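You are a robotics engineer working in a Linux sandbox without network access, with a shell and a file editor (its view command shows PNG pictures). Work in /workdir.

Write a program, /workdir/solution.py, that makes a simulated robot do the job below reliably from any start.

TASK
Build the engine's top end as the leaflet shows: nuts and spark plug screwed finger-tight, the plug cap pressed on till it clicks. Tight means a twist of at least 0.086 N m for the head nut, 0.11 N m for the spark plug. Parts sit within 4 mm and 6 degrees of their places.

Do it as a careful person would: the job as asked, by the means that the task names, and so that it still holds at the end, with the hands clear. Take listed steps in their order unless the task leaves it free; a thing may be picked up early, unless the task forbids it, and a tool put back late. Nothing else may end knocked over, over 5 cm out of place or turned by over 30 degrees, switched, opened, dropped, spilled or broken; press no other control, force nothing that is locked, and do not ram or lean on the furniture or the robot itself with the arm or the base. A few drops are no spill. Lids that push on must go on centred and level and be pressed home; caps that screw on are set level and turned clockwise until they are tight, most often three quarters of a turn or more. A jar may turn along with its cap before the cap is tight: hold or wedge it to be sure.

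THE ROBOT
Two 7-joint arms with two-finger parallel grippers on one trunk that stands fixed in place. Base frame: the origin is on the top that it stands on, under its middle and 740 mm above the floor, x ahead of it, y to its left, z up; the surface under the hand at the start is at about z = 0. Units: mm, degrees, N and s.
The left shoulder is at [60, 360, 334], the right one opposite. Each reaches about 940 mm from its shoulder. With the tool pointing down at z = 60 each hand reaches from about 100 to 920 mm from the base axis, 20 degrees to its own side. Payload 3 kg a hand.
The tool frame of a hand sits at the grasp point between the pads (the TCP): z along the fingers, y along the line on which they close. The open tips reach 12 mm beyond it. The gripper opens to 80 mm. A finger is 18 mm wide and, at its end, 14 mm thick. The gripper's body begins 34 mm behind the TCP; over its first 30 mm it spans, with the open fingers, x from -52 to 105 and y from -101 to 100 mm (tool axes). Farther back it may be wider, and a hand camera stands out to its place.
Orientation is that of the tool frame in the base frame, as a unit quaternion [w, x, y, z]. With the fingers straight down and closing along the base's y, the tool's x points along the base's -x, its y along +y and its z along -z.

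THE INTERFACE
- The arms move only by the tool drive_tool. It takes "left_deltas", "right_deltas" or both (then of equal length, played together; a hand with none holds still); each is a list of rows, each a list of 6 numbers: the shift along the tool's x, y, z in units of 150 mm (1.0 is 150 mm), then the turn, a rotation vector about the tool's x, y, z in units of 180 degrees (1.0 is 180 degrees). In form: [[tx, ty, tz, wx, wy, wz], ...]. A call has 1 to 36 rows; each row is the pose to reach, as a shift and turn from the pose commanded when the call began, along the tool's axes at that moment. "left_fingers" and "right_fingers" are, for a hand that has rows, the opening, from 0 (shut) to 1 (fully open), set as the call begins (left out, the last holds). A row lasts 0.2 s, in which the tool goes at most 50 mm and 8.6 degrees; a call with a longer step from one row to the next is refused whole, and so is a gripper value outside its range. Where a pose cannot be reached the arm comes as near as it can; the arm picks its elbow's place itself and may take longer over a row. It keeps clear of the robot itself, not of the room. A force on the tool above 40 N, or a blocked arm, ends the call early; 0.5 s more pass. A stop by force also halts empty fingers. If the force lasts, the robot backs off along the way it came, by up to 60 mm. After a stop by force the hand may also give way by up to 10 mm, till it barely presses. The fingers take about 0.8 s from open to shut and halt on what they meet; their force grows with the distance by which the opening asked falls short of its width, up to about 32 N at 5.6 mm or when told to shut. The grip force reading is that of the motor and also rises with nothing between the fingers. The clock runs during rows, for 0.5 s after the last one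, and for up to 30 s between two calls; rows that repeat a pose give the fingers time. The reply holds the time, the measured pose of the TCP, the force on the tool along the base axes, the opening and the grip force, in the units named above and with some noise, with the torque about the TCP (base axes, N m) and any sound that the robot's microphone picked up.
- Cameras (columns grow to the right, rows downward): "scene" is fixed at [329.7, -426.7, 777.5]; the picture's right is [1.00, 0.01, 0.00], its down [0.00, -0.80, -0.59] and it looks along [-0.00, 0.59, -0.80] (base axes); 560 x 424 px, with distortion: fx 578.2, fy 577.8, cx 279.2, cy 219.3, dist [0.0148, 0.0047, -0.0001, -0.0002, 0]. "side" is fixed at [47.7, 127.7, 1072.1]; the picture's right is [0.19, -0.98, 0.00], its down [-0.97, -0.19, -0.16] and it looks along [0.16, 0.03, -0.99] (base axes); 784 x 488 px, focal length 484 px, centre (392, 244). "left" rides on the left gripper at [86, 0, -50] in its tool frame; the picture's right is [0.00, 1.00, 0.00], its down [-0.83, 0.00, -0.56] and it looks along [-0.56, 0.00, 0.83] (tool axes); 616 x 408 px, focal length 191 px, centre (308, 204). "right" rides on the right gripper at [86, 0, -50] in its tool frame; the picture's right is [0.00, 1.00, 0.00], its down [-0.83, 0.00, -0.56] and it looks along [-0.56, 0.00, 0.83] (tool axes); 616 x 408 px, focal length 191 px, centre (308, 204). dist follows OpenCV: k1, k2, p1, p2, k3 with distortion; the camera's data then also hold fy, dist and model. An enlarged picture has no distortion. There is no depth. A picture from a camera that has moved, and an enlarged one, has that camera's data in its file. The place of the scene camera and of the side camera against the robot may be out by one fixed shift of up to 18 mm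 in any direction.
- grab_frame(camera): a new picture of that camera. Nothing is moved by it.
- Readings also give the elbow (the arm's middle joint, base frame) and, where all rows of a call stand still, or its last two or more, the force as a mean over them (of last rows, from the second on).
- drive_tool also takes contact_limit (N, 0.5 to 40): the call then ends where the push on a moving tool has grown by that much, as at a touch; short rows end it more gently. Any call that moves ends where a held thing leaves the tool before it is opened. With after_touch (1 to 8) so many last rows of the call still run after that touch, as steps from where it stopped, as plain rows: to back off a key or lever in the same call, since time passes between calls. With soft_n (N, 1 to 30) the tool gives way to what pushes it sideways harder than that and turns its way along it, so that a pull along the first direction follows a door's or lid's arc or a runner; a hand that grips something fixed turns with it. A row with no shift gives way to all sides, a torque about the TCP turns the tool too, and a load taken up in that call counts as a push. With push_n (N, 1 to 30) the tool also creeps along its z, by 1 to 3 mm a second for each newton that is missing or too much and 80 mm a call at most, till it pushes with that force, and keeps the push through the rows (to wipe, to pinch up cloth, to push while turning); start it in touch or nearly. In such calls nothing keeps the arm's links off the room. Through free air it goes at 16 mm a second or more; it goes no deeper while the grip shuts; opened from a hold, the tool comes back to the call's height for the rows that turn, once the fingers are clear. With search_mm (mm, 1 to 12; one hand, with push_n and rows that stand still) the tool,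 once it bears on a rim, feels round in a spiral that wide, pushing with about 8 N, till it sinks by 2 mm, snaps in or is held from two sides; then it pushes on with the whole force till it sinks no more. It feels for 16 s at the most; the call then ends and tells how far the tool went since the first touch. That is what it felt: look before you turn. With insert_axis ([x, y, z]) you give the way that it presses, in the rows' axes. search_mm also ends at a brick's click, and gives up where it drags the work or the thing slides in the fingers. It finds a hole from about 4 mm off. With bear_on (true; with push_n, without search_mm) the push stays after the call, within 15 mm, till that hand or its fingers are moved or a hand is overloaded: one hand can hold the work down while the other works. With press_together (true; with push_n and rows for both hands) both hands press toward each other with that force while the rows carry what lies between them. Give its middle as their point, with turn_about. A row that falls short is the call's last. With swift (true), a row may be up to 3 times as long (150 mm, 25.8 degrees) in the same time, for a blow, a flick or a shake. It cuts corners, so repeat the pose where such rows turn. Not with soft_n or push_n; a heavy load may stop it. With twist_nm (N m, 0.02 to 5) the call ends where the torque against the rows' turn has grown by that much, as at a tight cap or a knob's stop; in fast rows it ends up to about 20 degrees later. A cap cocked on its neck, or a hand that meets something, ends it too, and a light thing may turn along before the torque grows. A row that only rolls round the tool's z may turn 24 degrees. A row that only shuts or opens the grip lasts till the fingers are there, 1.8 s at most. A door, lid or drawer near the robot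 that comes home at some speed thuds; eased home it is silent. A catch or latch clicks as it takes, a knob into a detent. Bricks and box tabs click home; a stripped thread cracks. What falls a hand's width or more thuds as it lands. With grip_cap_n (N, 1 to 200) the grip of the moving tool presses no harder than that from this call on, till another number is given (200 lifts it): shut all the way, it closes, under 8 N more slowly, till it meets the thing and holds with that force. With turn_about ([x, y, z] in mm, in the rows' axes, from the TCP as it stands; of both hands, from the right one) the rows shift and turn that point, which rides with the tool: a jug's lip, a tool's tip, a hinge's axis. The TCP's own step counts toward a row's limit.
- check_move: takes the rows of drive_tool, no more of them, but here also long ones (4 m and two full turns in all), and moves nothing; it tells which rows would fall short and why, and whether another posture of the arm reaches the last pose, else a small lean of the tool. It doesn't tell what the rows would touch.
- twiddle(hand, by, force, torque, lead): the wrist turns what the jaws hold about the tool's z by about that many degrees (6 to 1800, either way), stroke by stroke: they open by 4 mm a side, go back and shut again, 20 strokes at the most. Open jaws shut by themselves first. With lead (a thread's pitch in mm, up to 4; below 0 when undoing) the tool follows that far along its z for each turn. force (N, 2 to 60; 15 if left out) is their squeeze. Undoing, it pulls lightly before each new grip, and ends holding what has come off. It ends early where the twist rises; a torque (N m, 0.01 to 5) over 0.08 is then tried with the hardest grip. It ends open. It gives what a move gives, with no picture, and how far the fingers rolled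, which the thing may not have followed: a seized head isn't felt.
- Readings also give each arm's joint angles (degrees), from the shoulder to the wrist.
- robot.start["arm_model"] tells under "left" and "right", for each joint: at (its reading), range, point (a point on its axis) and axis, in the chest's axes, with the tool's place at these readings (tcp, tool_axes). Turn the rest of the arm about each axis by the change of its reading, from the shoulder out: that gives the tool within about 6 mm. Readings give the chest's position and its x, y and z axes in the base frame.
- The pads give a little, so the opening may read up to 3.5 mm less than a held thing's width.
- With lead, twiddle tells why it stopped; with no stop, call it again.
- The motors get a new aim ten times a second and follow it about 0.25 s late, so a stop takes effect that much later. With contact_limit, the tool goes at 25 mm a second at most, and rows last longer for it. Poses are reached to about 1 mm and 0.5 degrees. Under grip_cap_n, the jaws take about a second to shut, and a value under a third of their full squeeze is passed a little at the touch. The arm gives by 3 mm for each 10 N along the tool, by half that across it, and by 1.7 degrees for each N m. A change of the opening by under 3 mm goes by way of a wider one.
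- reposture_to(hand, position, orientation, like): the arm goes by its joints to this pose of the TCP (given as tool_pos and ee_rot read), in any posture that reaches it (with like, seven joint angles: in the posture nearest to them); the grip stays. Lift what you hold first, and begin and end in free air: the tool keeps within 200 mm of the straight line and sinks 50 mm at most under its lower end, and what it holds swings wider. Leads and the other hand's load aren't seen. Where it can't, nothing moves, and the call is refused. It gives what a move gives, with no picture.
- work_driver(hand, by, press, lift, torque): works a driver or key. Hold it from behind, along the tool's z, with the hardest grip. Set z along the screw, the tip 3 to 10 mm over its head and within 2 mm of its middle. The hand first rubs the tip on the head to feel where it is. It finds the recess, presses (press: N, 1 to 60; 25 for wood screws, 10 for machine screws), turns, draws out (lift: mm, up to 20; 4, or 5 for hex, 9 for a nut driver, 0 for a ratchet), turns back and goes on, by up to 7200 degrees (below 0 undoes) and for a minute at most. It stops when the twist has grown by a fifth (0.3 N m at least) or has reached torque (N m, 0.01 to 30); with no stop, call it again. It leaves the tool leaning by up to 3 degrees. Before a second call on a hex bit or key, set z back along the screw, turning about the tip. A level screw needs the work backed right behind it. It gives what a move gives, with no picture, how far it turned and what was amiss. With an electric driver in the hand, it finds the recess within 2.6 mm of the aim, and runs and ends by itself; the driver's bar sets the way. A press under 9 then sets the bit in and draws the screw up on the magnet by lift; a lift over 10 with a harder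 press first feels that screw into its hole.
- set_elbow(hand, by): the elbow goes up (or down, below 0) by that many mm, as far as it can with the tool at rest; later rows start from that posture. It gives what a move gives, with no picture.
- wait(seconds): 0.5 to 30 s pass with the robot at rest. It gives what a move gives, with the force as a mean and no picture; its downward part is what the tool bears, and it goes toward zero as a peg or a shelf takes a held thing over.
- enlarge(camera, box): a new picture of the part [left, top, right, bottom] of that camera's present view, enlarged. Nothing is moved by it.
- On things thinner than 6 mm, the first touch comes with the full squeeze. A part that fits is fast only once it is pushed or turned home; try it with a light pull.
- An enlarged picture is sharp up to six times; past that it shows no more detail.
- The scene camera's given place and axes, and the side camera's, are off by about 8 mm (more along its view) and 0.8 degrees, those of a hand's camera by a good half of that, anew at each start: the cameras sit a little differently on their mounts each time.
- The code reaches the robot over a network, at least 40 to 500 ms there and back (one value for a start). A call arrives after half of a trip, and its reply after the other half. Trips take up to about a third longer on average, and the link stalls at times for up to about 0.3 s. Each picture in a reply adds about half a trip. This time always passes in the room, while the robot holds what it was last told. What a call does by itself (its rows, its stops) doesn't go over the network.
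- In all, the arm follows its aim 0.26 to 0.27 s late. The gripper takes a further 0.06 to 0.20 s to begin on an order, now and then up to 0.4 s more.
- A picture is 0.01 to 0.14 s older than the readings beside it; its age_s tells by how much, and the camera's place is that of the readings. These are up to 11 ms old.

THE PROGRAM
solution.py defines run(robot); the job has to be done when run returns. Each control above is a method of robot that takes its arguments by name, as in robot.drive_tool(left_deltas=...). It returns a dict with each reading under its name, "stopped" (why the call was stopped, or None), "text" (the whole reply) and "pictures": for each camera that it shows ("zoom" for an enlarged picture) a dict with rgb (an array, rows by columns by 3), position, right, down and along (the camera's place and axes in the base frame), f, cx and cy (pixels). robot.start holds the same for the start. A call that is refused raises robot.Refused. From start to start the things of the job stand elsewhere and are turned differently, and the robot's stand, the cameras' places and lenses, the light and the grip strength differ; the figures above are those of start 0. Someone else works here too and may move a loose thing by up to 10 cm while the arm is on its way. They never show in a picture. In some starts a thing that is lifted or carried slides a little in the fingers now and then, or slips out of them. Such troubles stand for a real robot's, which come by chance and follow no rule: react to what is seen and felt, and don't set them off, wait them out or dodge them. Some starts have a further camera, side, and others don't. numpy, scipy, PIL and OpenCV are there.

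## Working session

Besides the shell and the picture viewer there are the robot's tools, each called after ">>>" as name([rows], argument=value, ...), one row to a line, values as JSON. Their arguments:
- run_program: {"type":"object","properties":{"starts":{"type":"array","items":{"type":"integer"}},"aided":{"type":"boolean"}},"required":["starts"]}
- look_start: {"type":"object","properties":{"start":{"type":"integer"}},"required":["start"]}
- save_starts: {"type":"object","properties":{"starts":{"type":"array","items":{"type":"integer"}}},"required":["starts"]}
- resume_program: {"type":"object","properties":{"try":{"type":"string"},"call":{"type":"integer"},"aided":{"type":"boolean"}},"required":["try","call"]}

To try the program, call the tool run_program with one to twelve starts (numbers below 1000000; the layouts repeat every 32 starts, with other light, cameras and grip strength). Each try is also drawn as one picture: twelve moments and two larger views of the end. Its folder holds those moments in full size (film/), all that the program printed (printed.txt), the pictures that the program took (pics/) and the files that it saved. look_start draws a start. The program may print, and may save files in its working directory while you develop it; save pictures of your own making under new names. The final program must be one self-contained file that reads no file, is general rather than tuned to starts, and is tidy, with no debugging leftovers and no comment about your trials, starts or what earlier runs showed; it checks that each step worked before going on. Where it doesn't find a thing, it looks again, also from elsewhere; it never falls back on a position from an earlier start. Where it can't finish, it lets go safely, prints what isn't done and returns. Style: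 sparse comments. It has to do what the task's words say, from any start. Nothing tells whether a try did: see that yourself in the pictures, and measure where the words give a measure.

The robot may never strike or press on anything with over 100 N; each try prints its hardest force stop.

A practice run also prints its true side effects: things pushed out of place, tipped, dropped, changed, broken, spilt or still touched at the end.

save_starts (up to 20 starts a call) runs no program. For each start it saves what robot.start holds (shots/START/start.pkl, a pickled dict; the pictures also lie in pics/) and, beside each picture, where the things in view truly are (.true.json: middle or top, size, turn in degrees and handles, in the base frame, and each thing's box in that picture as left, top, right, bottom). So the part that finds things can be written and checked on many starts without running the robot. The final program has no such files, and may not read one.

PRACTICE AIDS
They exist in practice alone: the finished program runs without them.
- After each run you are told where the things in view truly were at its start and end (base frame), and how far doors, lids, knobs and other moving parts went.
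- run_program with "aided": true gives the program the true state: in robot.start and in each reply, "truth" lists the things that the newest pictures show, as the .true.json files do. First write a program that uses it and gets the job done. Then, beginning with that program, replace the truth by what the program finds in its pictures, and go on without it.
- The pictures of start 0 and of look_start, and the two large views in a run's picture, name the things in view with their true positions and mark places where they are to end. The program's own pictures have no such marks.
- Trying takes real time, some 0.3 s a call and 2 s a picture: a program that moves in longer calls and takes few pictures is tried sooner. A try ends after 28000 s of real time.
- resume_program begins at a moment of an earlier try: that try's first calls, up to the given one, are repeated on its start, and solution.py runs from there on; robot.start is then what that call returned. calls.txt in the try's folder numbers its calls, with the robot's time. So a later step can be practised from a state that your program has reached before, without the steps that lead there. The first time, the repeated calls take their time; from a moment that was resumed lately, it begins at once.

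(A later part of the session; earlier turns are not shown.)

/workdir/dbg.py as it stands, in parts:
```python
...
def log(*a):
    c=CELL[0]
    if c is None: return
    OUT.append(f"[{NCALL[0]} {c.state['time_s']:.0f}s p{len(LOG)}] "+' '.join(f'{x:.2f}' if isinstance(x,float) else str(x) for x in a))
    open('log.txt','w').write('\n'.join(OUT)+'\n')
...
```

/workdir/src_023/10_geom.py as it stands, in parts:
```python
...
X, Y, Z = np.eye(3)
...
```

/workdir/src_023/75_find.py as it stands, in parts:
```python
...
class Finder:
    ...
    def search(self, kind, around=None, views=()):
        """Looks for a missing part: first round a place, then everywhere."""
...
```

```bash
cd /workdir && cat > an.py <<'E'
import sys,re,glob,numpy as np
np.set_printoptions(precision=1,suppress=True,linewidth=250)
def nums(s): return [float(x) for x in re.findall(r'-?\d+\.?\d*(?:e-?\d+)?',s)]
R={}
for d in sorted(glob.glob(f'runs/{sys.argv[1]}*')):
    cur=[];step=None
    for l in open(d+'/log.txt'):
        b=l.split('] ',1)[-1]
        if b.startswith('====='): step=b[6:].split(' real')[0]
        if b.startswith('take'): tk=' '.join(re.search(r'(left|right) \S+',b)[0].split())
        if b.startswith('host'): host=nums(b)[:3]
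        if b.startswith('map'): cur.append(nums(b))
        elif cur and b.startswith('in hand'):
            c=np.array(cur);ix=c[:9][np.argsort(c[:9,0])];iy=c[9:][np.argsort(c[9:,1])]
            f=lambda a,k:' '.join(f'{r[2+k]:.1f}:{r[4]:.1f}' for r in a)
            R.setdefault(step,[]).append(f"{d[-2:]} {tk} ih{np.array(ih)[[0,1,2,4,5]]}>{np.array(nums(b))[[0,1,2,4,5]]} h{np.array(host)}\n    X {f(ix,0)}\n    Y@{iy[0,0] if len(iy) else 0:.1f} {f(iy,1)}");cur=[]
        elif b.startswith('TROUBLE'): cur=[]
        if b.startswith('in hand'): ih=nums(b)
for k in sys.argv[2:]:
    print('==',k);print('\n'.join(R[k]))
E
python3 an.py 024 "reed valve" dowel
```

```text
== reed valve
17 left 0 ih[ 1.1  0.6 -0.1  0.1 -2. ]>[-0.2 -0.1 -0.2  1.7 -0.1] h[-0.2 -0.3  0. ]
    X -1.8:-3.4 -1.4:-4.0 -1.2:-4.4 -0.4:-3.6 0.0:-3.7 0.1:-3.5 0.9:-0.0 2.2:-0.0 2.2:-0.2
    Y@-1.5 -2.1:1.0 -1.9:0.8 0.3:-4.3 1.0:-4.2 1.0:-4.1 1.5:-4.3
t2 left -10 ih[ 1.1  0.1 -0.5 -1.4 -0.3]>[ 0.4  0.2 -0.6 -1.   0.4] h[0.  0.2 0.2]
    X -3.0:-0.1 -2.7:-0.1 -1.1:0.1 -0.7:-3.2 0.1:-3.8 0.5:0.1 1.2:0.2 1.2:0.1 1.8:-0.1
    Y@-0.3 -0.7:-3.5 -1.1:-3.5 -0.5:-4.3 0.5:-3.2 0.9:-0.1 1.0:-0.5
21 right 0 ih[ 1.  -0.  -0.7 -0.2 -0.4]>[-0.1 -0.1  0.1  0.5 -0. ] h[0.1 0.3 0.3]
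    X -1.9:0.5 -1.7:0.5 -0.8:-4.1 -1.0:-3.8 0.6:-3.6 0.9:0.5 2.1:0.5 2.1:0.8 3.0:0.7
    Y@-0.6 -2.1:-4.2 -1.1:-3.3 -0.1:-3.5 0.4:0.2 1.8:0.4 0.8:0.1
23 right 0 ih[ 1.5  0.8 -1.9 -1.1 -1.8]>[ 0.4 -0.1  0.1  0.3 -0.6] h[0.  0.6 0.5]
    X -2.9:0.6 -1.6:0.6 -0.9:0.8 -0.5:-3.6 0.2:-3.4 1.4:1.0 1.4:1.2 1.9:1.3 2.3:1.2
    Y@-0.3 -2.2:0.8 -0.9:-3.9 -0.9:-4.7 -0.3:-4.8 1.1:-3.9 0.8:-4.4
24 left 0 ih[ 0.7  0.4 -0.6 -0.6 -0.1]>[ 0.   0.1  0.  -0.6  0.4] h[-0.3 -0.2  0.1]
    X -2.5:0.4 -1.5:-3.3 -1.1:0.7 0.2:1.1 -0.0:-3.5 0.3:-3.7 1.6:-3.7 2.5:1.1 3.0:0.9
    Y@-0.0 -0.9:1.0 -0.1:-3.5 -0.1:-3.7 0.9:-4.0 0.2:-3.3 1.5:-4.5
25 right 0 ih[ 0.4  0.1  2.2 -0.9 -1.9]>[-0.4  0.1  0.5  0.  -0.1] h[0.1 0.1 0.1]
    X -2.2:0.9 -1.7:1.1 -1.3:-4.3 -0.5:-4.1 -0.3:-3.5 0.7:1.1 1.4:1.4 1.1:1.4 3.4:1.2
    Y@-0.9 -0.8:-4.2 -1.5:-4.2 -0.8:-4.0 1.0:-3.8 0.5:-3.3 1.8:-3.5
26 right 0 ih[-0.1 -0.6 -1.1 -0.9 -0.6]>[ 0.1 -0.  -0.1  0.1 -0.4] h[-0.2  0.2  0.1]
    X -2.8:-0.1 -1.2:-0.2 -1.3:-0.1 -0.4:0.0 0.1:-3.3 0.7:-3.3 1.8:0.5 1.7:0.7 2.6:0.6
    Y@0.3 -1.6:-4.4 -1.4:-3.5 -0.3:-3.8 0.8:-3.4 0.6:-3.4 1.9:-4.6
t3 right 0 ih[ 1.5  0.3 -1.7 -0.9  0.9]>[0.1 0.2 0.1 0.3 0.3] h[0.3 0.2 0.1]
    X -2.6:0.0 -1.3:0.2 -0.8:0.1 -0.6:-3.9 -0.1:-3.8 0.7:-4.2 0.7:-3.6 2.1:0.7 2.1:0.5
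    Y@0.3 -1.5:0.1 -0.3:0.2 -0.8:-0.1 0.5:-4.5 1.6:0.6 1.1:0.7
t7 right 0 ih[ 0.1 -0.4 -1.  -0.4 -0.2]>[ 0.4 -0.1  0.2  0.2 -1.1] h[0.1 0.4 0.3]
    X -2.5:0.2 -2.7:0.1 -1.0:0.4 -1.1:0.2 0.4:-3.7 0.8:0.7 1.6:0.4 1.3:0.6 2.5:0.6
    Y@0.0 -1.1:-3.7 -0.7:-3.9 -0.6:-3.4 1.4:-3.4 0.8:-4.5 2.1:-3.3
== dowel
17 right 0 ih[-0.3 -0.3  0.1 -0.1  0. ]>[-0.2 -0.1  0.2 -0.2  0. ] h[0.1 0.3 0.1]
    X -2.6:-1.2 -1.3:-1.2 -1.8:-1.1 -0.9:-1.0 0.0:-2.0 0.8:-2.3 0.9:-4.5 1.2:-3.4 1.6:-3.9
    Y@1.8 -1.3:-1.4 -0.1:-2.5 -0.6:-2.0 0.7:-3.4 0.6:-3.4 1.1:-4.3
t2 right 0 ih[-0.9  0.5 -0.9 -1.2 -0. ]>[-0.3  0.1 -0.5  0.1 -0. ] h[-0.1  0.3  0.1]
    X -2.6:-1.9 -1.6:-2.6 -0.8:-3.9 -0.6:-5.7 0.6:-2.3 0.8:-4.4 1.8:-1.1 2.3:-0.8 1.9:-1.1
    Y@-0.6 -1.2:-2.5 -0.1:-5.2 -0.1:-3.5 1.1:-4.0 1.0:-3.8 0.8:-4.3
21 right 0 ih[-0.7  0.4 -0.6  0.9 -0. ]>[-0.2 -0.   0.2  2.6  0. ] h[0.1 0.1 0. ]
    X -2.4:0.1 -1.9:0.1 -0.4:-3.5 -0.1:-4.6 -0.5:-4.1 -0.4:-4.3 0.4:-3.5 1.2:-1.4 1.7:-1.6
    Y@0.0 -0.6:-0.9 -1.2:0.2 0.1:-4.6 0.9:-1.4 0.4:-4.0 1.2:-3.3
23 right 0 ih[-1.1  0.2 -0.9 -0.2  0. ]>[-0.2  2.2 -0.2 -0.2  0. ] h[-0.3 -0.2  0.1]
    X -1.9:-1.2 -0.9:-3.5 -0.9:-4.1 -0.4:-3.5 -0.1:-2.3 0.6:-2.2 1.3:-1.3 2.3:-0.9 2.0:-0.8
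    Y@-1.2 -1.6:-0.8 -0.4:-2.2 -0.1:-5.1 0.7:-3.7 0.6:-4.0 1.0:-3.9
24 right 0 ih[-0.5  0.9 -0.1 -1.7  0. ]>[ 0.  -0.   0.6 -0.9  0. ] h[ 0.3 -0.   0.1]
    X -1.9:-0.4 -0.4:-1.1 -1.8:-0.3 -0.5:-0.9 0.4:-4.0 0.9:-3.5 1.2:-4.4 1.6:-1.9 2.1:-1.7
    Y@0.6 -0.2:-4.5 -0.2:-3.5 0.0:-3.7 0.1:-4.4 1.1:-4.3 1.4:-1.5
25 right 0 ih[-0.1 -0.2  0.2  0.8  0. ]>[-0.3  0.2 -0.  -0.3 -0. ] h[ 0.2 -0.1 -0. ]
    X -3.1:-1.3 -2.5:-1.2 -1.1:-1.2 -0.5:-1.8 0.2:-2.3 0.6:-3.5 0.5:-3.9 2.0:-2.4 1.9:-2.2
    Y@0.9 -1.3:-1.9 -0.8:-2.1 -0.2:-4.1 0.5:-3.5 0.8:-3.4 0.9:-2.3
26 right 0 ih[-0.8 -0.9 -0.8  0.1 -0. ]>[ 0.1 -2.1  0.2  0.4  0. ] h[-0.2 -0.3 -0. ]
    X -2.5:-0.9 -1.6:-1.0 -1.1:-0.7 -0.2:-1.4 -0.7:-0.8 0.8:-4.3 1.3:-1.9 1.7:-1.9 2.0:-1.6
    Y@0.6 -1.5:-4.6 -1.5:-4.0 -0.3:-4.0 -0.0:-2.1 0.9:-1.6 1.5:-0.8
t3 right -10 ih[-0.9 -0.9 -0.9  0.8  0. ]>[ 0.1 -2.2  0.1  0.6  0. ] h[ 0.4 -0.1  0. ]
    X -2.5:-0.7 -1.7:-0.9 -0.8:-0.8 -1.2:-0.8 0.4:-1.7 0.7:-2.1 1.3:-4.5 1.9:-4.0 2.4:-3.7
    Y@1.5 -1.1:-1.6 -1.0:-3.4 -1.0:-3.5 0.1:-3.5 0.4:-1.9 0.8:-1.5
t7 left 0 ih[-0.3  1.  -0.   0.3  0. ]>[-0.2 -0.1  0.2 -0.2  0. ] h[-0.1  0.2 -0. ]
    X -2.5:-0.2 -2.1:-0.3 -0.3:-4.3 -0.4:-1.6 0.2:-3.8 -0.1:-4.0 0.8:-3.2 0.9:-1.2 3.0:-0.1
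    Y@-0.2 -1.3:-1.6 -1.2:-1.6 -0.8:-4.3 0.5:-1.1 0.2:-1.6 1.3:-0.1
```

```bash
cd /workdir && python3 an.py 024 nut "spark plug" "plug cap"
```

```text
== nut
t2 right 0 ih[ 0.   0.3 -0.7  1.2 -0.8]>[-0.5  0.2  1.   0.4  0.8] h[0.1 0.7 0.4]
    X -2.9:0.1 -2.5:0.0 -0.9:0.0 -0.5:-1.0 -0.3:-1.8 0.8:-1.2 0.9:-0.4 -0.5:-0.1 4.2:1.5
    Y@0.5 -1.4:0.8 -1.2:1.8 -1.5:1.7 1.0:2.0 1.6:1.7 2.2:1.8
21 right 0 ih[-0.1 -0.2 -0.1  1.3 -1.2]>[ 0.6 -0.2  0.2  1.  -0.1] h[-0.7  0.7  0.2]
    X -3.2:-0.0 -1.1:-0.9 -0.7:-0.8 -1.1:-0.8 -0.1:-1.8 0.3:-1.1 1.6:0.2 2.5:0.7 3.6:0.9
    Y@0.5 0.3:1.6 -0.0:1.4 0.5:0.7 0.6:-0.4 1.0:0.8 0.6:1.6
21 left 0 ih[-0.5 -0.3  0.   0.7 -1.4]>[ 0.9  0.   3.   0.7 -0.8] h[0.3 0.6 0.2]
    X -1.5:1.0 -1.8:1.0 -1.9:2.0 0.3:-0.9 1.2:-1.4 1.1:-1.3 1.8:0.5 1.8:0.7 -1.2:1.0
    Y@0.0 -0.9:1.6 -0.3:1.2 -0.5:1.4 -0.5:1.2 -0.2:1.4 2.1:2.0
24 right 0 ih[ 0.4  0.1 -0.2  1.4  1.2]>[-0.3 -0.2  1.5  1.1  1.1] h[0.5 0.3 0.3]
    X -1.6:-0.0 -1.7:-0.0 -0.8:-0.6 -0.8:-1.4 -0.2:-1.9 -0.2:-1.4 1.3:-1.1 2.8:0.3 -1.7:-0.0
    Y@0.0 0.2:0.2 0.2:0.1 0.4:-0.0 0.4:-0.0 0.3:0.1 0.4:0.1
24 right 0 ih[-0.   0.2 -0.3  0.2 -0.4]>[ 0.4  0.2  0.3 -0.1 -0.2] h[-0.5 -0.1 -0.4]
    X -1.3:-0.6 -1.5:-0.8 -1.4:-0.8 -1.0:-1.6 -1.2:-1.7 -0.5:-1.6 -0.7:-0.7 3.0:1.0 4.2:0.9
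    Y@0.0 -0.8:1.8 -0.7:1.7 0.3:0.2 0.3:0.3 0.9:0.2 -0.5:1.7
26 right 0 ih[-0.7 -0.9 -0.9  1.4  1.2]>[-0.4  0.1 -0.5  0.1  0.8] h[0.6 0.4 0.6]
    X 2.9:1.4 -2.7:1.7 1.4:0.3 1.7:0.1 -0.1:-1.7 2.0:0.3 2.0:0.6 1.7:0.4 3.6:1.5
    Y@0.0 -0.9:2.2 -1.3:1.4 -1.4:2.1 -1.2:1.5 -1.1:1.4 -1.1:1.8
26 left 0 ih[-0.5  0.5 -0.5  1.6 -1.3]>[ 1.4 -0.   3.6  1.7 -0.8] h[0.6 0.5 0.5]
    X -2.5:2.0 -0.8:1.7 -0.5:1.7 0.8:1.2 0.0:-1.2 0.7:1.0 0.8:1.2 -0.2:1.4 -0.1:1.4
    Y@0.0 -1.4:2.3 -1.6:2.3 -1.0:2.3 -0.9:2.3 -0.7:2.2 -0.8:2.2
t3 right 0 ih[ 0.2 -0.3 -0.7  2.   1.7]>[1.  0.1 2.9 0.5 0.6] h[0.4 0.3 0.2]
    X -2.2:-0.4 -2.2:-1.0 -1.2:-0.8 -0.9:-2.1 0.0:-2.4 0.7:-2.2 1.5:-1.2 2.7:0.3 3.8:0.6
    Y@0.0 -0.8:2.3 -0.9:0.6 -0.8:-0.2 0.9:1.0 -0.1:0.5 0.1:0.5
t7 right 0 ih[-0.2 -0.5 -1.   1.7 -0.7]>[-0.2 -0.1  0.4  0.7 -0.5] h[0.4 0.6 0.2]
    X -3.2:-1.5 -2.8:-1.6 -1.2:-1.7 -0.8:-1.9 0.3:-1.7 0.4:-1.8 1.1:-0.7 2.5:-0.2 3.3:-0.0
    Y@-1.4 -1.0:-0.6 -0.5:-0.9 -0.5:-1.6 -0.3:-1.6 -0.5:-1.2 2.2:0.6
t7 right 0 ih[-0.  -0.6 -0.7  1.4 -0.7]>[ 1.3 -0.2  1.5  1.4  1.5] h[0.3 0.4 0.3]
    X -3.5:0.0 -2.5:0.0 -0.8:-0.5 -1.0:-1.7 -0.3:-2.2 0.2:-1.9 1.4:-1.5 1.5:-1.6 4.0:-0.1
    Y@0.9 -1.2:-0.9 -1.6:-1.3 -1.1:-1.2 -1.7:-1.5 1.4:-0.4 2.4:0.4
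== spark plug
t7 right 0 ih[-0.3 -0.1 -0.4  0.4 -0.2]>[-0.1 -0.7 -0.6 -0.5 -1.9] h[0.3 0.7 0.2]
    X -3.5:-0.7 -2.4:-1.1 -1.7:-1.5 -0.8:-5.0 -0.4:-3.9 -0.0:-5.5 1.9:-0.5 2.8:-0.5 3.4:-0.3
    Y@0.0 -1.9:-1.6 -1.3:-3.5 -0.4:-4.1 0.5:-3.5 2.2:-0.5 2.6:-0.4
== plug cap
t7 left 0 ih[-0.2  0.4 -0.2  0.2  0. ]>[-0.1 -0.  -0.1  0.1  0. ] h[0.9 0.3 0.4]
    X -3.9:-3.2 -2.8:-4.4 -1.7:-3.2 -1.4:-4.0 0.2:-3.4 0.5:-3.6 1.1:-3.5 1.5:-3.7 3.5:-4.0
    Y@-0.0 -3.8:-3.4 -1.8:-3.7 -0.9:-4.0 0.5:-3.2 2.2:-3.2 2.2:-4.2
```

```bash
cd /workdir && grep " reed" runs/024_start7/trace.txt | sed -n '1,22p;88,125p' | cut -c1-130; echo; grep " barrel" runs/024_start7/trace.txt | head -30 | cut -c1-130
```

```text
65 reed valve 1.1 0 81.52 [-0.33  0.4 ] [-0.02  0.07 -0.14] [-0.06 -0.05  0.55] [-0.02 -0.03 -0.03]
66 reed valve 1.1 0 80.32 [ 0.99 -0.36] [ 0.05 -0.02  0.43] [-0.26  0.35 -0.35] [0.02 0.01 0.  ]
67 reed valve 1.1 0 80.02 [-0.23  0.  ] [-0.02  0.07 -0.06] [ 0.04  0.25 -0.85] [0.01 0.   0.01]
68 reed valve 1.1 0 78.42 [ 0.47 -0.3 ] [-0.02  0.07 -0.06] [-0.56 -0.25  0.05] [-0.03  0.04  0.  ]
69 reed valve 1.1 0 77.22 [0.27 0.  ] [-0.02  0.07 -0.06] [0.94 0.05 0.25] [ 0.02 -0.03  0.  ]
70 reed valve 2.0 0 76.02 [-0.72  0.41] [ 0.21 -0.03 -0.06] [-0.06 -1.85 -0.65] [-0.06  0.02 -0.03]
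71 reed valve 1.1 0 74.32 [-0.18  0.31] [ 0.05 -0.02 -0.06] [-0.06 -1.15  0.55] [-0.08 -0.02  0.  ]
74 reed valve 1.1 0 80.82 [0.2  0.24] [ 0.05 -0.02 -0.06] [ 0.04  0.35 -0.45] [-0.01 -0.02 -0.01]
75 reed valve 1.1 0 80.02 [ 0.67 -0.6 ] [-0.02  0.07 -0.14] [ 0.54 -0.25 -0.35] [-0.02 -0.01  0.03]
76 reed valve 1.1 0 79.22 [-0.73 -0.2 ] [-0.02  0.07 -0.14] [ 0.34  0.35 -0.45] [0.02 0.03 0.  ]
77 reed valve 1.1 0 78.62 [0.3  0.44] [-0.45 -0.13  0.43] [ 0.44 -0.25  1.15] [ 0.01 -0.02  0.03]
78 reed valve 1.1 0 78.72 [-0.43  0.21] [ 0.1  -0.43 -0.05] [ 0.14 -1.45  4.95] [0.08 0.03 0.03]
81 reed valve 1.1 0 80.12 [-0.23  1.  ] [-0.02  0.07 -0.06] [ 0.54 -0.25 -0.05] [ 0.03 -0.04  0.01]
82 reed valve 1.1 0 78.62 [ 0.27 -0.2 ] [-0.02  0.07 -0.06] [-0.26  0.05  0.15] [-0.04 -0.01  0.02]
83 reed valve 1.1 0 78.22 [0.17 0.  ] [-0.02  0.07 -0.06] [ 0.44 -1.05  2.05] [-0.04  0.    0.  ]
84 reed valve 1.1 0 78.22 [ 0.37 -0.5 ] [-0.02  0.07 -0.06] [-0.46  0.75  3.45] [ 0.02  0.   -0.01]
87 reed valve 1.1 0 79.72 [-0.13  0.4 ] [-0.02  0.07 -0.06] [0.54 1.05 0.55] [-0.02 -0.01  0.  ]
88 reed valve 1.1 0 78.72 [ 1.16 -0.4 ] [ 0.1  -0.43  0.43] [ 0.84 -0.85  0.35] [ 0.04 -0.02 -0.01]
89 reed valve 1.1 0 78.42 [-0.35  0.39] [-0.26  0.17 -0.06] [0.54 0.75 3.05] [ 0.06 -0.03 -0.01]
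92 reed valve 1.1 0 80.42 [0.17 0.7 ] [-0.02  0.07 -0.06] [-0.06  0.95 -0.15] [0.01 0.01 0.  ]
93 reed valve 1.1 0 80.42 [0.27 0.6 ] [-0.02  0.07 -0.06] [-0.16 -0.15 -0.25] [ 0.   -0.01  0.02]
94 reed valve 1.1 0 78.52 [-0.23 -0.7 ] [-0.02  0.07 -0.06] [ 0.64 -0.25 -0.15] [ 0.03  0.01 -0.01]
183 reed valve 1.1 0 59.96 [0.45 0.05] [ 0.16  0.01 -0.07] [ 0.9  -1.62  0.29] [-0.05  0.    0.  ]
184 reed valve 1.1 0 59.76 [-0.14  0.25] [ 0.16  0.01 -0.07] [-0.2   0.08  0.09] [ 0.03  0.05 -0.01]
185 reed valve 1.1 0 58.26 [-0.34 -0.05] [ 0.16  0.01 -0.07] [-0.3  -0.32 -1.01] [-0.02 -0.01  0.  ]
186 reed valve 2.0 0 55.86 [-0.34 -0.05] [ 0.16  0.01 -0.07] [-0.2  -0.62 -0.71] [-0.01 -0.03  0.01]
187 reed valve 4.9 1 54.46 [-0.4   0.13] [-0.32  0.05  0.09] [-0.8  -0.22  0.29] [-0.01  0.02  0.03]
188 reed valve 1.1 0 54.56 [-0.31  0.1 ] [-0.16  0.04  0.09] [-0.2  -1.32  2.99] [-0.01  0.1  -0.01]

512 barrel 1.1 0 205.85 [ 0.21 -0.25] [-0.01 -0.18  0.28] [ 0.56 -0.01  0.7 ] [ 0.   -0.01  0.02]
513 barrel 1.1 0 204.75 [ 0.1  -0.45] [-0.09  0.22 -0.04] [ 0.16 -0.61 -0.2 ] [ 0.01 -0.02  0.  ]
514 barrel 1.1 0 202.85 [-0.3   0.55] [-0.09  0.22 -0.04] [-0.04 -0.71  0.  ] [0.   0.01 0.02]
515 barrel 1.1 0 201.55 [-0.18  0.56] [ 0.07 -0.26  0.04] [-0.44 -0.31  1.2 ] [-0.03 -0.01 -0.06]
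516 barrel 1.1 0 200.45 [-0.68 -0.14] [ 0.07 -0.26  0.04] [-0.34 -0.61 -0.2 ] [ 0.02 -0.01  0.  ]
517 barrel 2.0 0 198.05 [0.5  0.25] [-0.09  0.22 -0.04] [0.06 0.49 0.7 ] [-0.01  0.03 -0.03]
518 barrel 5.0 0 193.15 [-0.5  -0.35] [-0.09  0.22 -0.04] [0.16 0.79 0.1 ] [-0.03 -0.04  0.  ]
519 barrel 8.0 0 184.75 [0.42 0.96] [ 0.15 -0.18 -0.04] [-0.24  0.49 -0.5 ] [ 0.02 -0.03  0.  ]
520 barrel 11.0 0 175.85 [-0.59 -0.14] [ 0.07 -0.1  -0.04] [-0.44  0.29 -0.1 ] [ 0.   -0.01 -0.04]
521 barrel 14.0 0 165.55 [ 1.   -0.65] [-0.01  0.31 -0.04] [-0.54 -0.51  0.8 ] [-0.01  0.    0.  ]
522 barrel 17.0 0 155.85 [-0.19 -0.04] [ 0.07 -0.1  -0.04] [0.96 0.09 0.8 ] [0.01 0.02 0.  ]
523 barrel 20.0 0 145.55 [0.41 0.16] [ 0.07 -0.1  -0.04] [-0.24  0.29  0.6 ] [ 0.03 -0.04  0.  ]
524 barrel 23.0 0 135.65 [0.19 0.05] [-0.01  0.31  0.04] [-0.14  0.29 -0.4 ] [-0.01  0.01  0.01]
525 barrel 26.0 0 125.25 [-0.08 -0.45] [-0.01 -0.18  0.04] [ 0.46  0.69 -0.1 ] [ 0.12 -0.03 -0.02]
526 barrel 26.7 0 114.54 [-0.29  0.05] [-0.09  0.06 -0.04] [ 1.26  0.59 -0.7 ] [ 0.06 -0.03  0.01]
527 barrel 16.0 1 110.95 [-0.29 -0.35] [-0.01 -0.02 -0.04] [0.46 0.49 0.4 ] [ 0.03 -0.02  0.  ]
528 barrel 1.1 0 110.94 [ 0.01 -0.25] [-0.09 -0.1  -0.04] [-2.04  2.09  2.3 ] [0.06 0.09 0.04]
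529 barrel 1.1 0 110.75 [ 0.21 -0.1 ] [ 0.32 -0.18 -0.04] [ 0.36 -2.01  5.1 ] [-0.23  0.12  0.04]
530 barrel 1.1 0 110.75 [-0.05  0.2 ] [ 0.23 -0.26 -0.04] [-0.04  0.09  9.1 ] [-0.2   0.14  0.01]
532 barrel 1.1 0 112.15 [-0.61  0.38] [-0.01 -0.02 -0.04] [ 1.36 -0.31  0.1 ] [-0.01  0.    0.  ]
533 barrel 1.1 0 110.95 [-0.81  0.28] [-0.01 -0.02 -0.04] [ 0.26 -0.01  0.2 ] [-0.03 -0.01  0.04]
534 barrel 1.1 0 110.84 [-0.7   0.28] [-0.09 -0.26 -0.04] [-2.34  1.09  1.5 ] [0.04 0.13 0.01]
535 barrel 1.1 0 111.04 [ 0.53 -0.27] [-0.25  0.06  0.44] [-2.04  2.19  5.6 ] [-0.02  0.16 -0.01]
536 barrel 1.1 0 110.85 [ 0.23 -0.41] [ 0.23 -0.1  -0.04] [0.06 2.19 7.8 ] [-0.06  0.16 -0.04]
538 barrel 1.1 0 110.85 [ 0.72 -0.57] [ 0.15  0.14 -0.04] [-1.04  0.39  2.1 ] [-0.03  0.04 -0.01]
539 barrel 1.1 0 111.06 [ 0.63 -0.15] [ 0.56  0.06 -0.04] [0.66 0.09 6.  ] [-0.2   0.07  0.01]
540 barrel 1.1 0 111.34 [0.51 0.11] [-0.25  0.39 -0.04] [ 2.36 -0.61  6.8 ] [-0.25 -0.06  0.04]
542 barrel 1.1 0 112.35 [-1.32  0.81] [-0.01 -0.18 -0.04] [-0.34 -0.71  0.5 ] [-0.06  0.04 -0.02]
543 barrel 1.1 0 111.45 [-0.71  1.01] [-0.01 -0.18 -0.21] [-1.64 -1.51 -0.2 ] [-0.07  0.1   0.  ]
544 barrel 1.1 0 110.14 [-0.26  0.41] [-0.41 -0.1   0.28] [-0.24 -2.21 -0.1 ] [-0.07  0.04  0.04]
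```

```bash
cd /workdir && grep -n "NOTE\|TROUBLE\|twiddle\|REFUSED\|regrip\|=====\|inspect nut" runs/024_start21/log.txt | cut -c1-260 | tail -32; grep " nut" runs/024_start21/trace.txt | head -36 | cut -c1-130
```

```text
5:[39 61s p11] ===== reed valve real 92 cpu 13
36:[196 204s p17] ===== dowel real 241 cpu 18
64:[373 369s p22] ===== dowel real 421 cpu 23
79:[438 440s p27] ===== base gasket real 497 cpu 29
85:[460 469s p29] REFUSED reposture_to was refused: it found no way there; nothing moved {'position': array([452.66, 247.62, 179.88]), 'like': array([-15.51, -12.21,  33.46, 159.27,  83.62,  25.15, -63.  ])} left [(array([-47.9,  14.7,  46.9, 162.3, 148.3, -20
95:[489 520s p32] ===== barrel real 570 cpu 34
132:[675 703s p37] TROUBLE the barrel does not go in
135:[679 708s p38] regrip barrel right 0 [-0.  0. 68.] 111.50
161:[800 816s p41] ===== head gasket real 1128 cpu 40
176:[839 871s p46] ===== head real 1181 cpu 45
188:[912 959s p51] inspect nut [ 0.16  0.38 -0.36] [ 0.5  1.  -0. ] 0.32 True [ 0.22  0.32  0.3   0.26  0.15  0.14  0.13  0.1  -0.01 -0.11 -0.21]
191:[912 959s p51] ===== nut real 1272 cpu 50
216:[1039 1081s p55] NOTE drive_tool stopped in row 1 (right hand): the force on the tool passed its limit at 40 N (the readings are from after the stop); the commanded pose is now the measured one []
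227:[1086 1118s p56] NOTE drive_tool stopped in row 1 (right hand): the force on the tool passed its limit at 40 N (the readings are from after the stop); the commanded pose is now the measured one []
242:[1152 1170s p57] NOTE drive_tool stopped in row 1 (right hand): the held thing left the tool; the commanded pose is now the measured one ['stopped in row 1 (right hand): the held thing left the tool; the commanded pose is now the measured one']
243:[1152 1170s p57] TROUBLE the nut slipped out of the fingers
244:[1158 1180s p58] inspect nut [0.3  0.57 0.16] [1. 0. 5.] 1.12 True [0.33 0.3  0.3  0.46 0.61 0.9  1.12 1.11 1.08 0.79 0.62]
246:[1158 1180s p58] regrip nut right 0 [ 0.  0. 17.] 198.00
248:[1166 1257s p58] twiddle 1110.00 None 196.10 [-23.77  23.08 213.5 ] [-0.5  0.6  1. ]
249:[1167 1334s p58] twiddle 1031.00 the twist at the wrist rose to the torque asked for 193.10 [-23.77  23.08 210.5 ] [-0.3  0.  -0.6]
250:[1173 1343s p59] inspect nut [-0.46  0.8  -0.34] [0.5 0.  1. ] 1.31 True [1.15 1.16 1.31 1.3  1.18 1.04 0.78 0.49 0.24 0.04 0.08]
254:[1173 1343s p59] ===== nut real 1659 cpu 58
263:[1201 1436s p62] twiddle 1120.00 None 196.40 [ 22.91 -22.93 213.6 ] [ 0.5 -1.  -0.6]
264:[1202 1511s p62] twiddle 1021.00 the twist at the wrist rose to the torque asked for 193.91 [ 22.91 -22.63 211.1 ] [0.1 0.7 0.4]
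265:[1208 1519s p63] inspect nut [ 0.06  0.56 -0.05] [-0.5 -0.5 -0. ] 1.00 True [0.94 1.   0.97 0.88 0.64 0.45 0.23 0.15 0.2  0.28 0.32]
269:[1208 1519s p63] ===== nut real 1842 cpu 61
277:[1239 1567s p66] NOTE drive_tool stopped in row 1 (left hand): the force on the tool passed its limit at 40 N (the readings are from after the stop); the commanded pose is now the measured one []
295:[1322 1639s p67] twiddle 181.00 the arm was blocked; the commanded pose is now the measured one 198.96 [-22.62 -23.07 218.44] [-0.8 -0.5 -0.5]
296:[1323 1643s p67] twiddle 0.00 the arm was blocked (forearm on something outside); the commanded pose is now the measured one 198.96 [-22.72 -23.07 218.44] [1.9 3.2 1.9]
297:[1324 1646s p67] twiddle 0.00 the arm was blocked (forearm on something outside); the commanded pose is now the measured one 198.96 [-22.62 -23.07 218.44] [1.6 2.1 3.3]
298:[1324 1646s p67] TROUBLE the nut does not come tight
299:[1325 1648s p67] NOTE reposture_to stopped (left hand): the force on the tool passed its limit at 50 N (the readings are from after the stop); the commanded pose is now the measured one []
941 nut 1.1 0 205.36 [ 0.14 -0.76] [ 0.03 -0.05 -0.36] [-0.48 -0.21 -0.17] [-0.03  0.01  0.02]
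942 nut 1.1 0 204.16 [-0.16 -0.06] [ 0.04 -0.05  0.21] [-0.08  1.29 -0.17] [-0.01  0.01  0.01]
943 nut 1.1 0 202.96 [-0.36  0.14] [ 0.04 -0.05  0.21] [ 0.12  0.89 -0.37] [0.   0.   0.01]
944 nut 1.1 0 202.06 [-0.33  0.07] [-0.08  0.41 -0.36] [0.42 0.19 0.63] [0.   0.   0.01]
945 nut 1.1 0 200.66 [ 0.54 -0.1 ] [ 0.15 -0.05  0.21] [-0.48 -1.01 -0.77] [ 0.01  0.02 -0.02]
946 nut 2.0 1 199.16 [ 0.34 -0.56] [ 0.04 -0.05  0.21] [ 0.22 -0.21  0.93] [ 0.04 -0.02 -0.01]
947 nut 1.1 0 199.16 [ 0.37 -0.56] [ 0.03  0.07 -0.36] [-0.28 -0.31  2.83] [ 0.02 -0.01  0.02]
950 nut 1.1 0 203.76 [-0.52 -0.95] [ 0.04 -0.05  0.21] [ 1.22  0.79 -0.57] [-0.02 -0.01  0.01]
951 nut 1.1 0 202.86 [0.28 0.25] [ 0.04 -0.05  0.21] [-0.08 -0.11  0.03] [-0.02 -0.01 -0.02]
952 nut 1.1 0 201.56 [0.48 0.19] [-0.08 -0.05 -0.25] [0.32 0.49 1.03] [ 0.   -0.01  0.02]
953 nut 1.1 0 199.96 [ 0.58 -0.11] [-0.08 -0.05 -0.25] [ 0.02  0.19 -0.97] [0.03 0.02 0.  ]
954 nut 1.1 0 199.96 [ 0.58 -0.05] [-0.3   0.3   0.21] [2.52 0.89 1.53] [-0.03  0.05  0.02]
955 nut 1.1 0 199.86 [-0.35 -0.16] [0.15 0.07 0.32] [ 2.82 -3.31  4.23] [ 0.15 -0.06 -0.01]
958 nut 1.1 0 203.06 [-0.14 -0.21] [-0.2  -0.16 -0.36] [0.52 1.09 0.43] [-0.01 -0.01 -0.04]
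959 nut 1.1 0 201.06 [ 0.56 -0.51] [ 0.49 -0.17  0.21] [-1.68 -2.71  0.63] [-0.03  0.01  0.04]
960 nut 1.1 0 200.46 [0.05 0.57] [-0.08  0.18  0.1 ] [-1.98 -3.51  0.23] [-0.02  0.03  0.  ]
961 nut 1.1 0 200.16 [0.33 0.46] [-0.19  0.3   0.1 ] [-0.98 -1.01  2.83] [ 0.    0.05 -0.01]
964 nut 1.1 0 204.06 [-0.41 -0.1 ] [-0.08 -0.16 -0.25] [-0.38  1.19 -0.27] [0.01 0.01 0.05]
965 nut 1.1 0 202.66 [0.29 0.  ] [-0.08 -0.16 -0.25] [-0.18 -0.21  0.73] [-0.03  0.05 -0.01]
966 nut 1.1 0 201.16 [0.32 0.1 ] [-0.08 -0.05  0.21] [1.82 1.49 0.63] [ 0.02 -0.05 -0.01]
967 nut 1.1 0 201.16 [-0.55  0.17] [-0.08  0.07 -0.25] [2.12 1.09 4.13] [ 0.   -0.05 -0.02]
970 nut 1.1 0 202.56 [-0.88 -0.1 ] [ 0.04 -0.16  0.21] [0.22 0.39 1.23] [-0.01  0.01  0.03]
971 nut 1.1 0 201.16 [-0.58 -0.8 ] [ 0.04  0.18 -0.13] [ 1.62 -2.41  0.23] [-0.04 -0.01  0.  ]
972 nut 1.1 0 201.36 [-0.25  0.37] [ 0.04  0.18 -0.13] [0.12 0.59 0.13] [0.01 0.   0.01]
973 nut 1.1 0 200.16 [-0.28 -0.23] [ 0.04  0.07 -0.13] [-2.78 -2.91  3.53] [-0.01  0.03 -0.01]
976 nut 1.1 0 203.56 [-0.1   0.36] [ 0.15 -0.28  0.44] [ 0.02  1.39 -0.47] [ 0.   -0.01  0.01]
977 nut 1.1 0 202.56 [-0.07  0.49] [ 0.04  0.18 -0.13] [-0.58  0.29  1.03] [ 0.01 -0.01  0.  ]
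978 nut 1.1 0 201.86 [-0.97 -0.01] [ 0.04  0.18 -0.02] [0.22 0.39 0.73] [ 0.   -0.04 -0.01]
979 nut 1.1 0 201.76 [ 0.54 -0.08] [-0.43 -0.5  -0.13] [-0.58  1.09  2.13] [ 0.01 -0.02 -0.03]
980 nut 1.1 0 201.66 [ 0.36 -0.38] [-0.08  0.3  -0.02] [1.52 0.59 4.53] [ 0.03 -0.03 -0.02]
983 nut 1.1 0 200.06 [-1.02 -1.55] [ 0.15  0.18 -0.02] [-2.18 -6.21 -1.47] [ 0.09 -0.08 -0.04]
984 nut 1.1 0 200.06 [0.3  0.97] [ 0.04  0.07 -0.02] [-1.58 -3.31 -0.17] [-0.04 -0.02 -0.02]
985 nut 1.1 0 200.06 [0.24 0.5 ] [ 0.04  0.07 -0.02] [-2.48 -4.41  1.23] [-0.06  0.02 -0.02]
986 nut 1.1 0 200.06 [0.28 0.7 ] [-0.08 -0.27  0.21] [-2.88 -6.31  4.03] [ 0.04  0.02 -0.01]
989 nut 1.1 0 202.96 [-0.12 -0.96] [-0.08 -0.16  0.21] [-0.08  0.39  0.73] [ 0.   -0.01 -0.01]
990 nut 1.1 0 202.16 [-0.39  0.4 ] [ 0.03 -0.05 -0.36] [ 0.12 -0.71  0.33] [-0.01 -0.02  0.03]
```

```bash
cd /workdir; ls; wc -l src/*; cat build.py ed.py
```

```text
an.py
build.py
c1.py
c2.py
c3.py
collect.py
d2.py
dbg.py
dev.py
ed.py
lib0.py
m
m0.txt
m1.txt
mock.py
mont.py
p2.py
pics
probe.py
runs
shots
solution.py
src
src_023
start0
t.py
t2.py
t3.py
t4.py
t5.py
t_kin.py
truth.py
v
   89 src/10_geom.py
   81 src/20_kin.py
   73 src/30_room.py
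  214 src/40_arm.py
   90 src/50_shape.py
  132 src/55_parts.py
  200 src/60_view.py
  169 src/70_cell.py
  206 src/75_find.py
   83 src/80_grip.py
  375 src/90_job.py
 1712 total
import glob,sys,base64
def source(upto='99'):
    return ''.join(open(f).read() for f in sorted(glob.glob('/workdir/src/*.py')) if f.split('/')[-1][:2]<=upto)
if __name__=='__main__':
    s=source(sys.argv[1] if len(sys.argv)>1 else '99')
    for f in sys.argv[2:]:
        s+=f"RESUME={base64.b64encode(open(f,'rb').read())!r}\n" if f.endswith('.pkl') else open(f).read()
    compile(s,'solution.py','exec'); open('/workdir/solution.py','w').write(s.rstrip()+'\n')
import sys
def sub(f,*pairs):
    p='/workdir/'+(f if '.' in f else [x for x in __import__('glob').glob('src/*.py',root_dir='/workdir') if f in x][0])
    s=open(p).read()
    for a,b in zip(pairs[::2],pairs[1::2]):
        if s.count(a)!=1: print('!!! count',s.count(a),repr(a[:70]));continue
        s=s.replace(a,b)
    open(p,'w').write(s)
```

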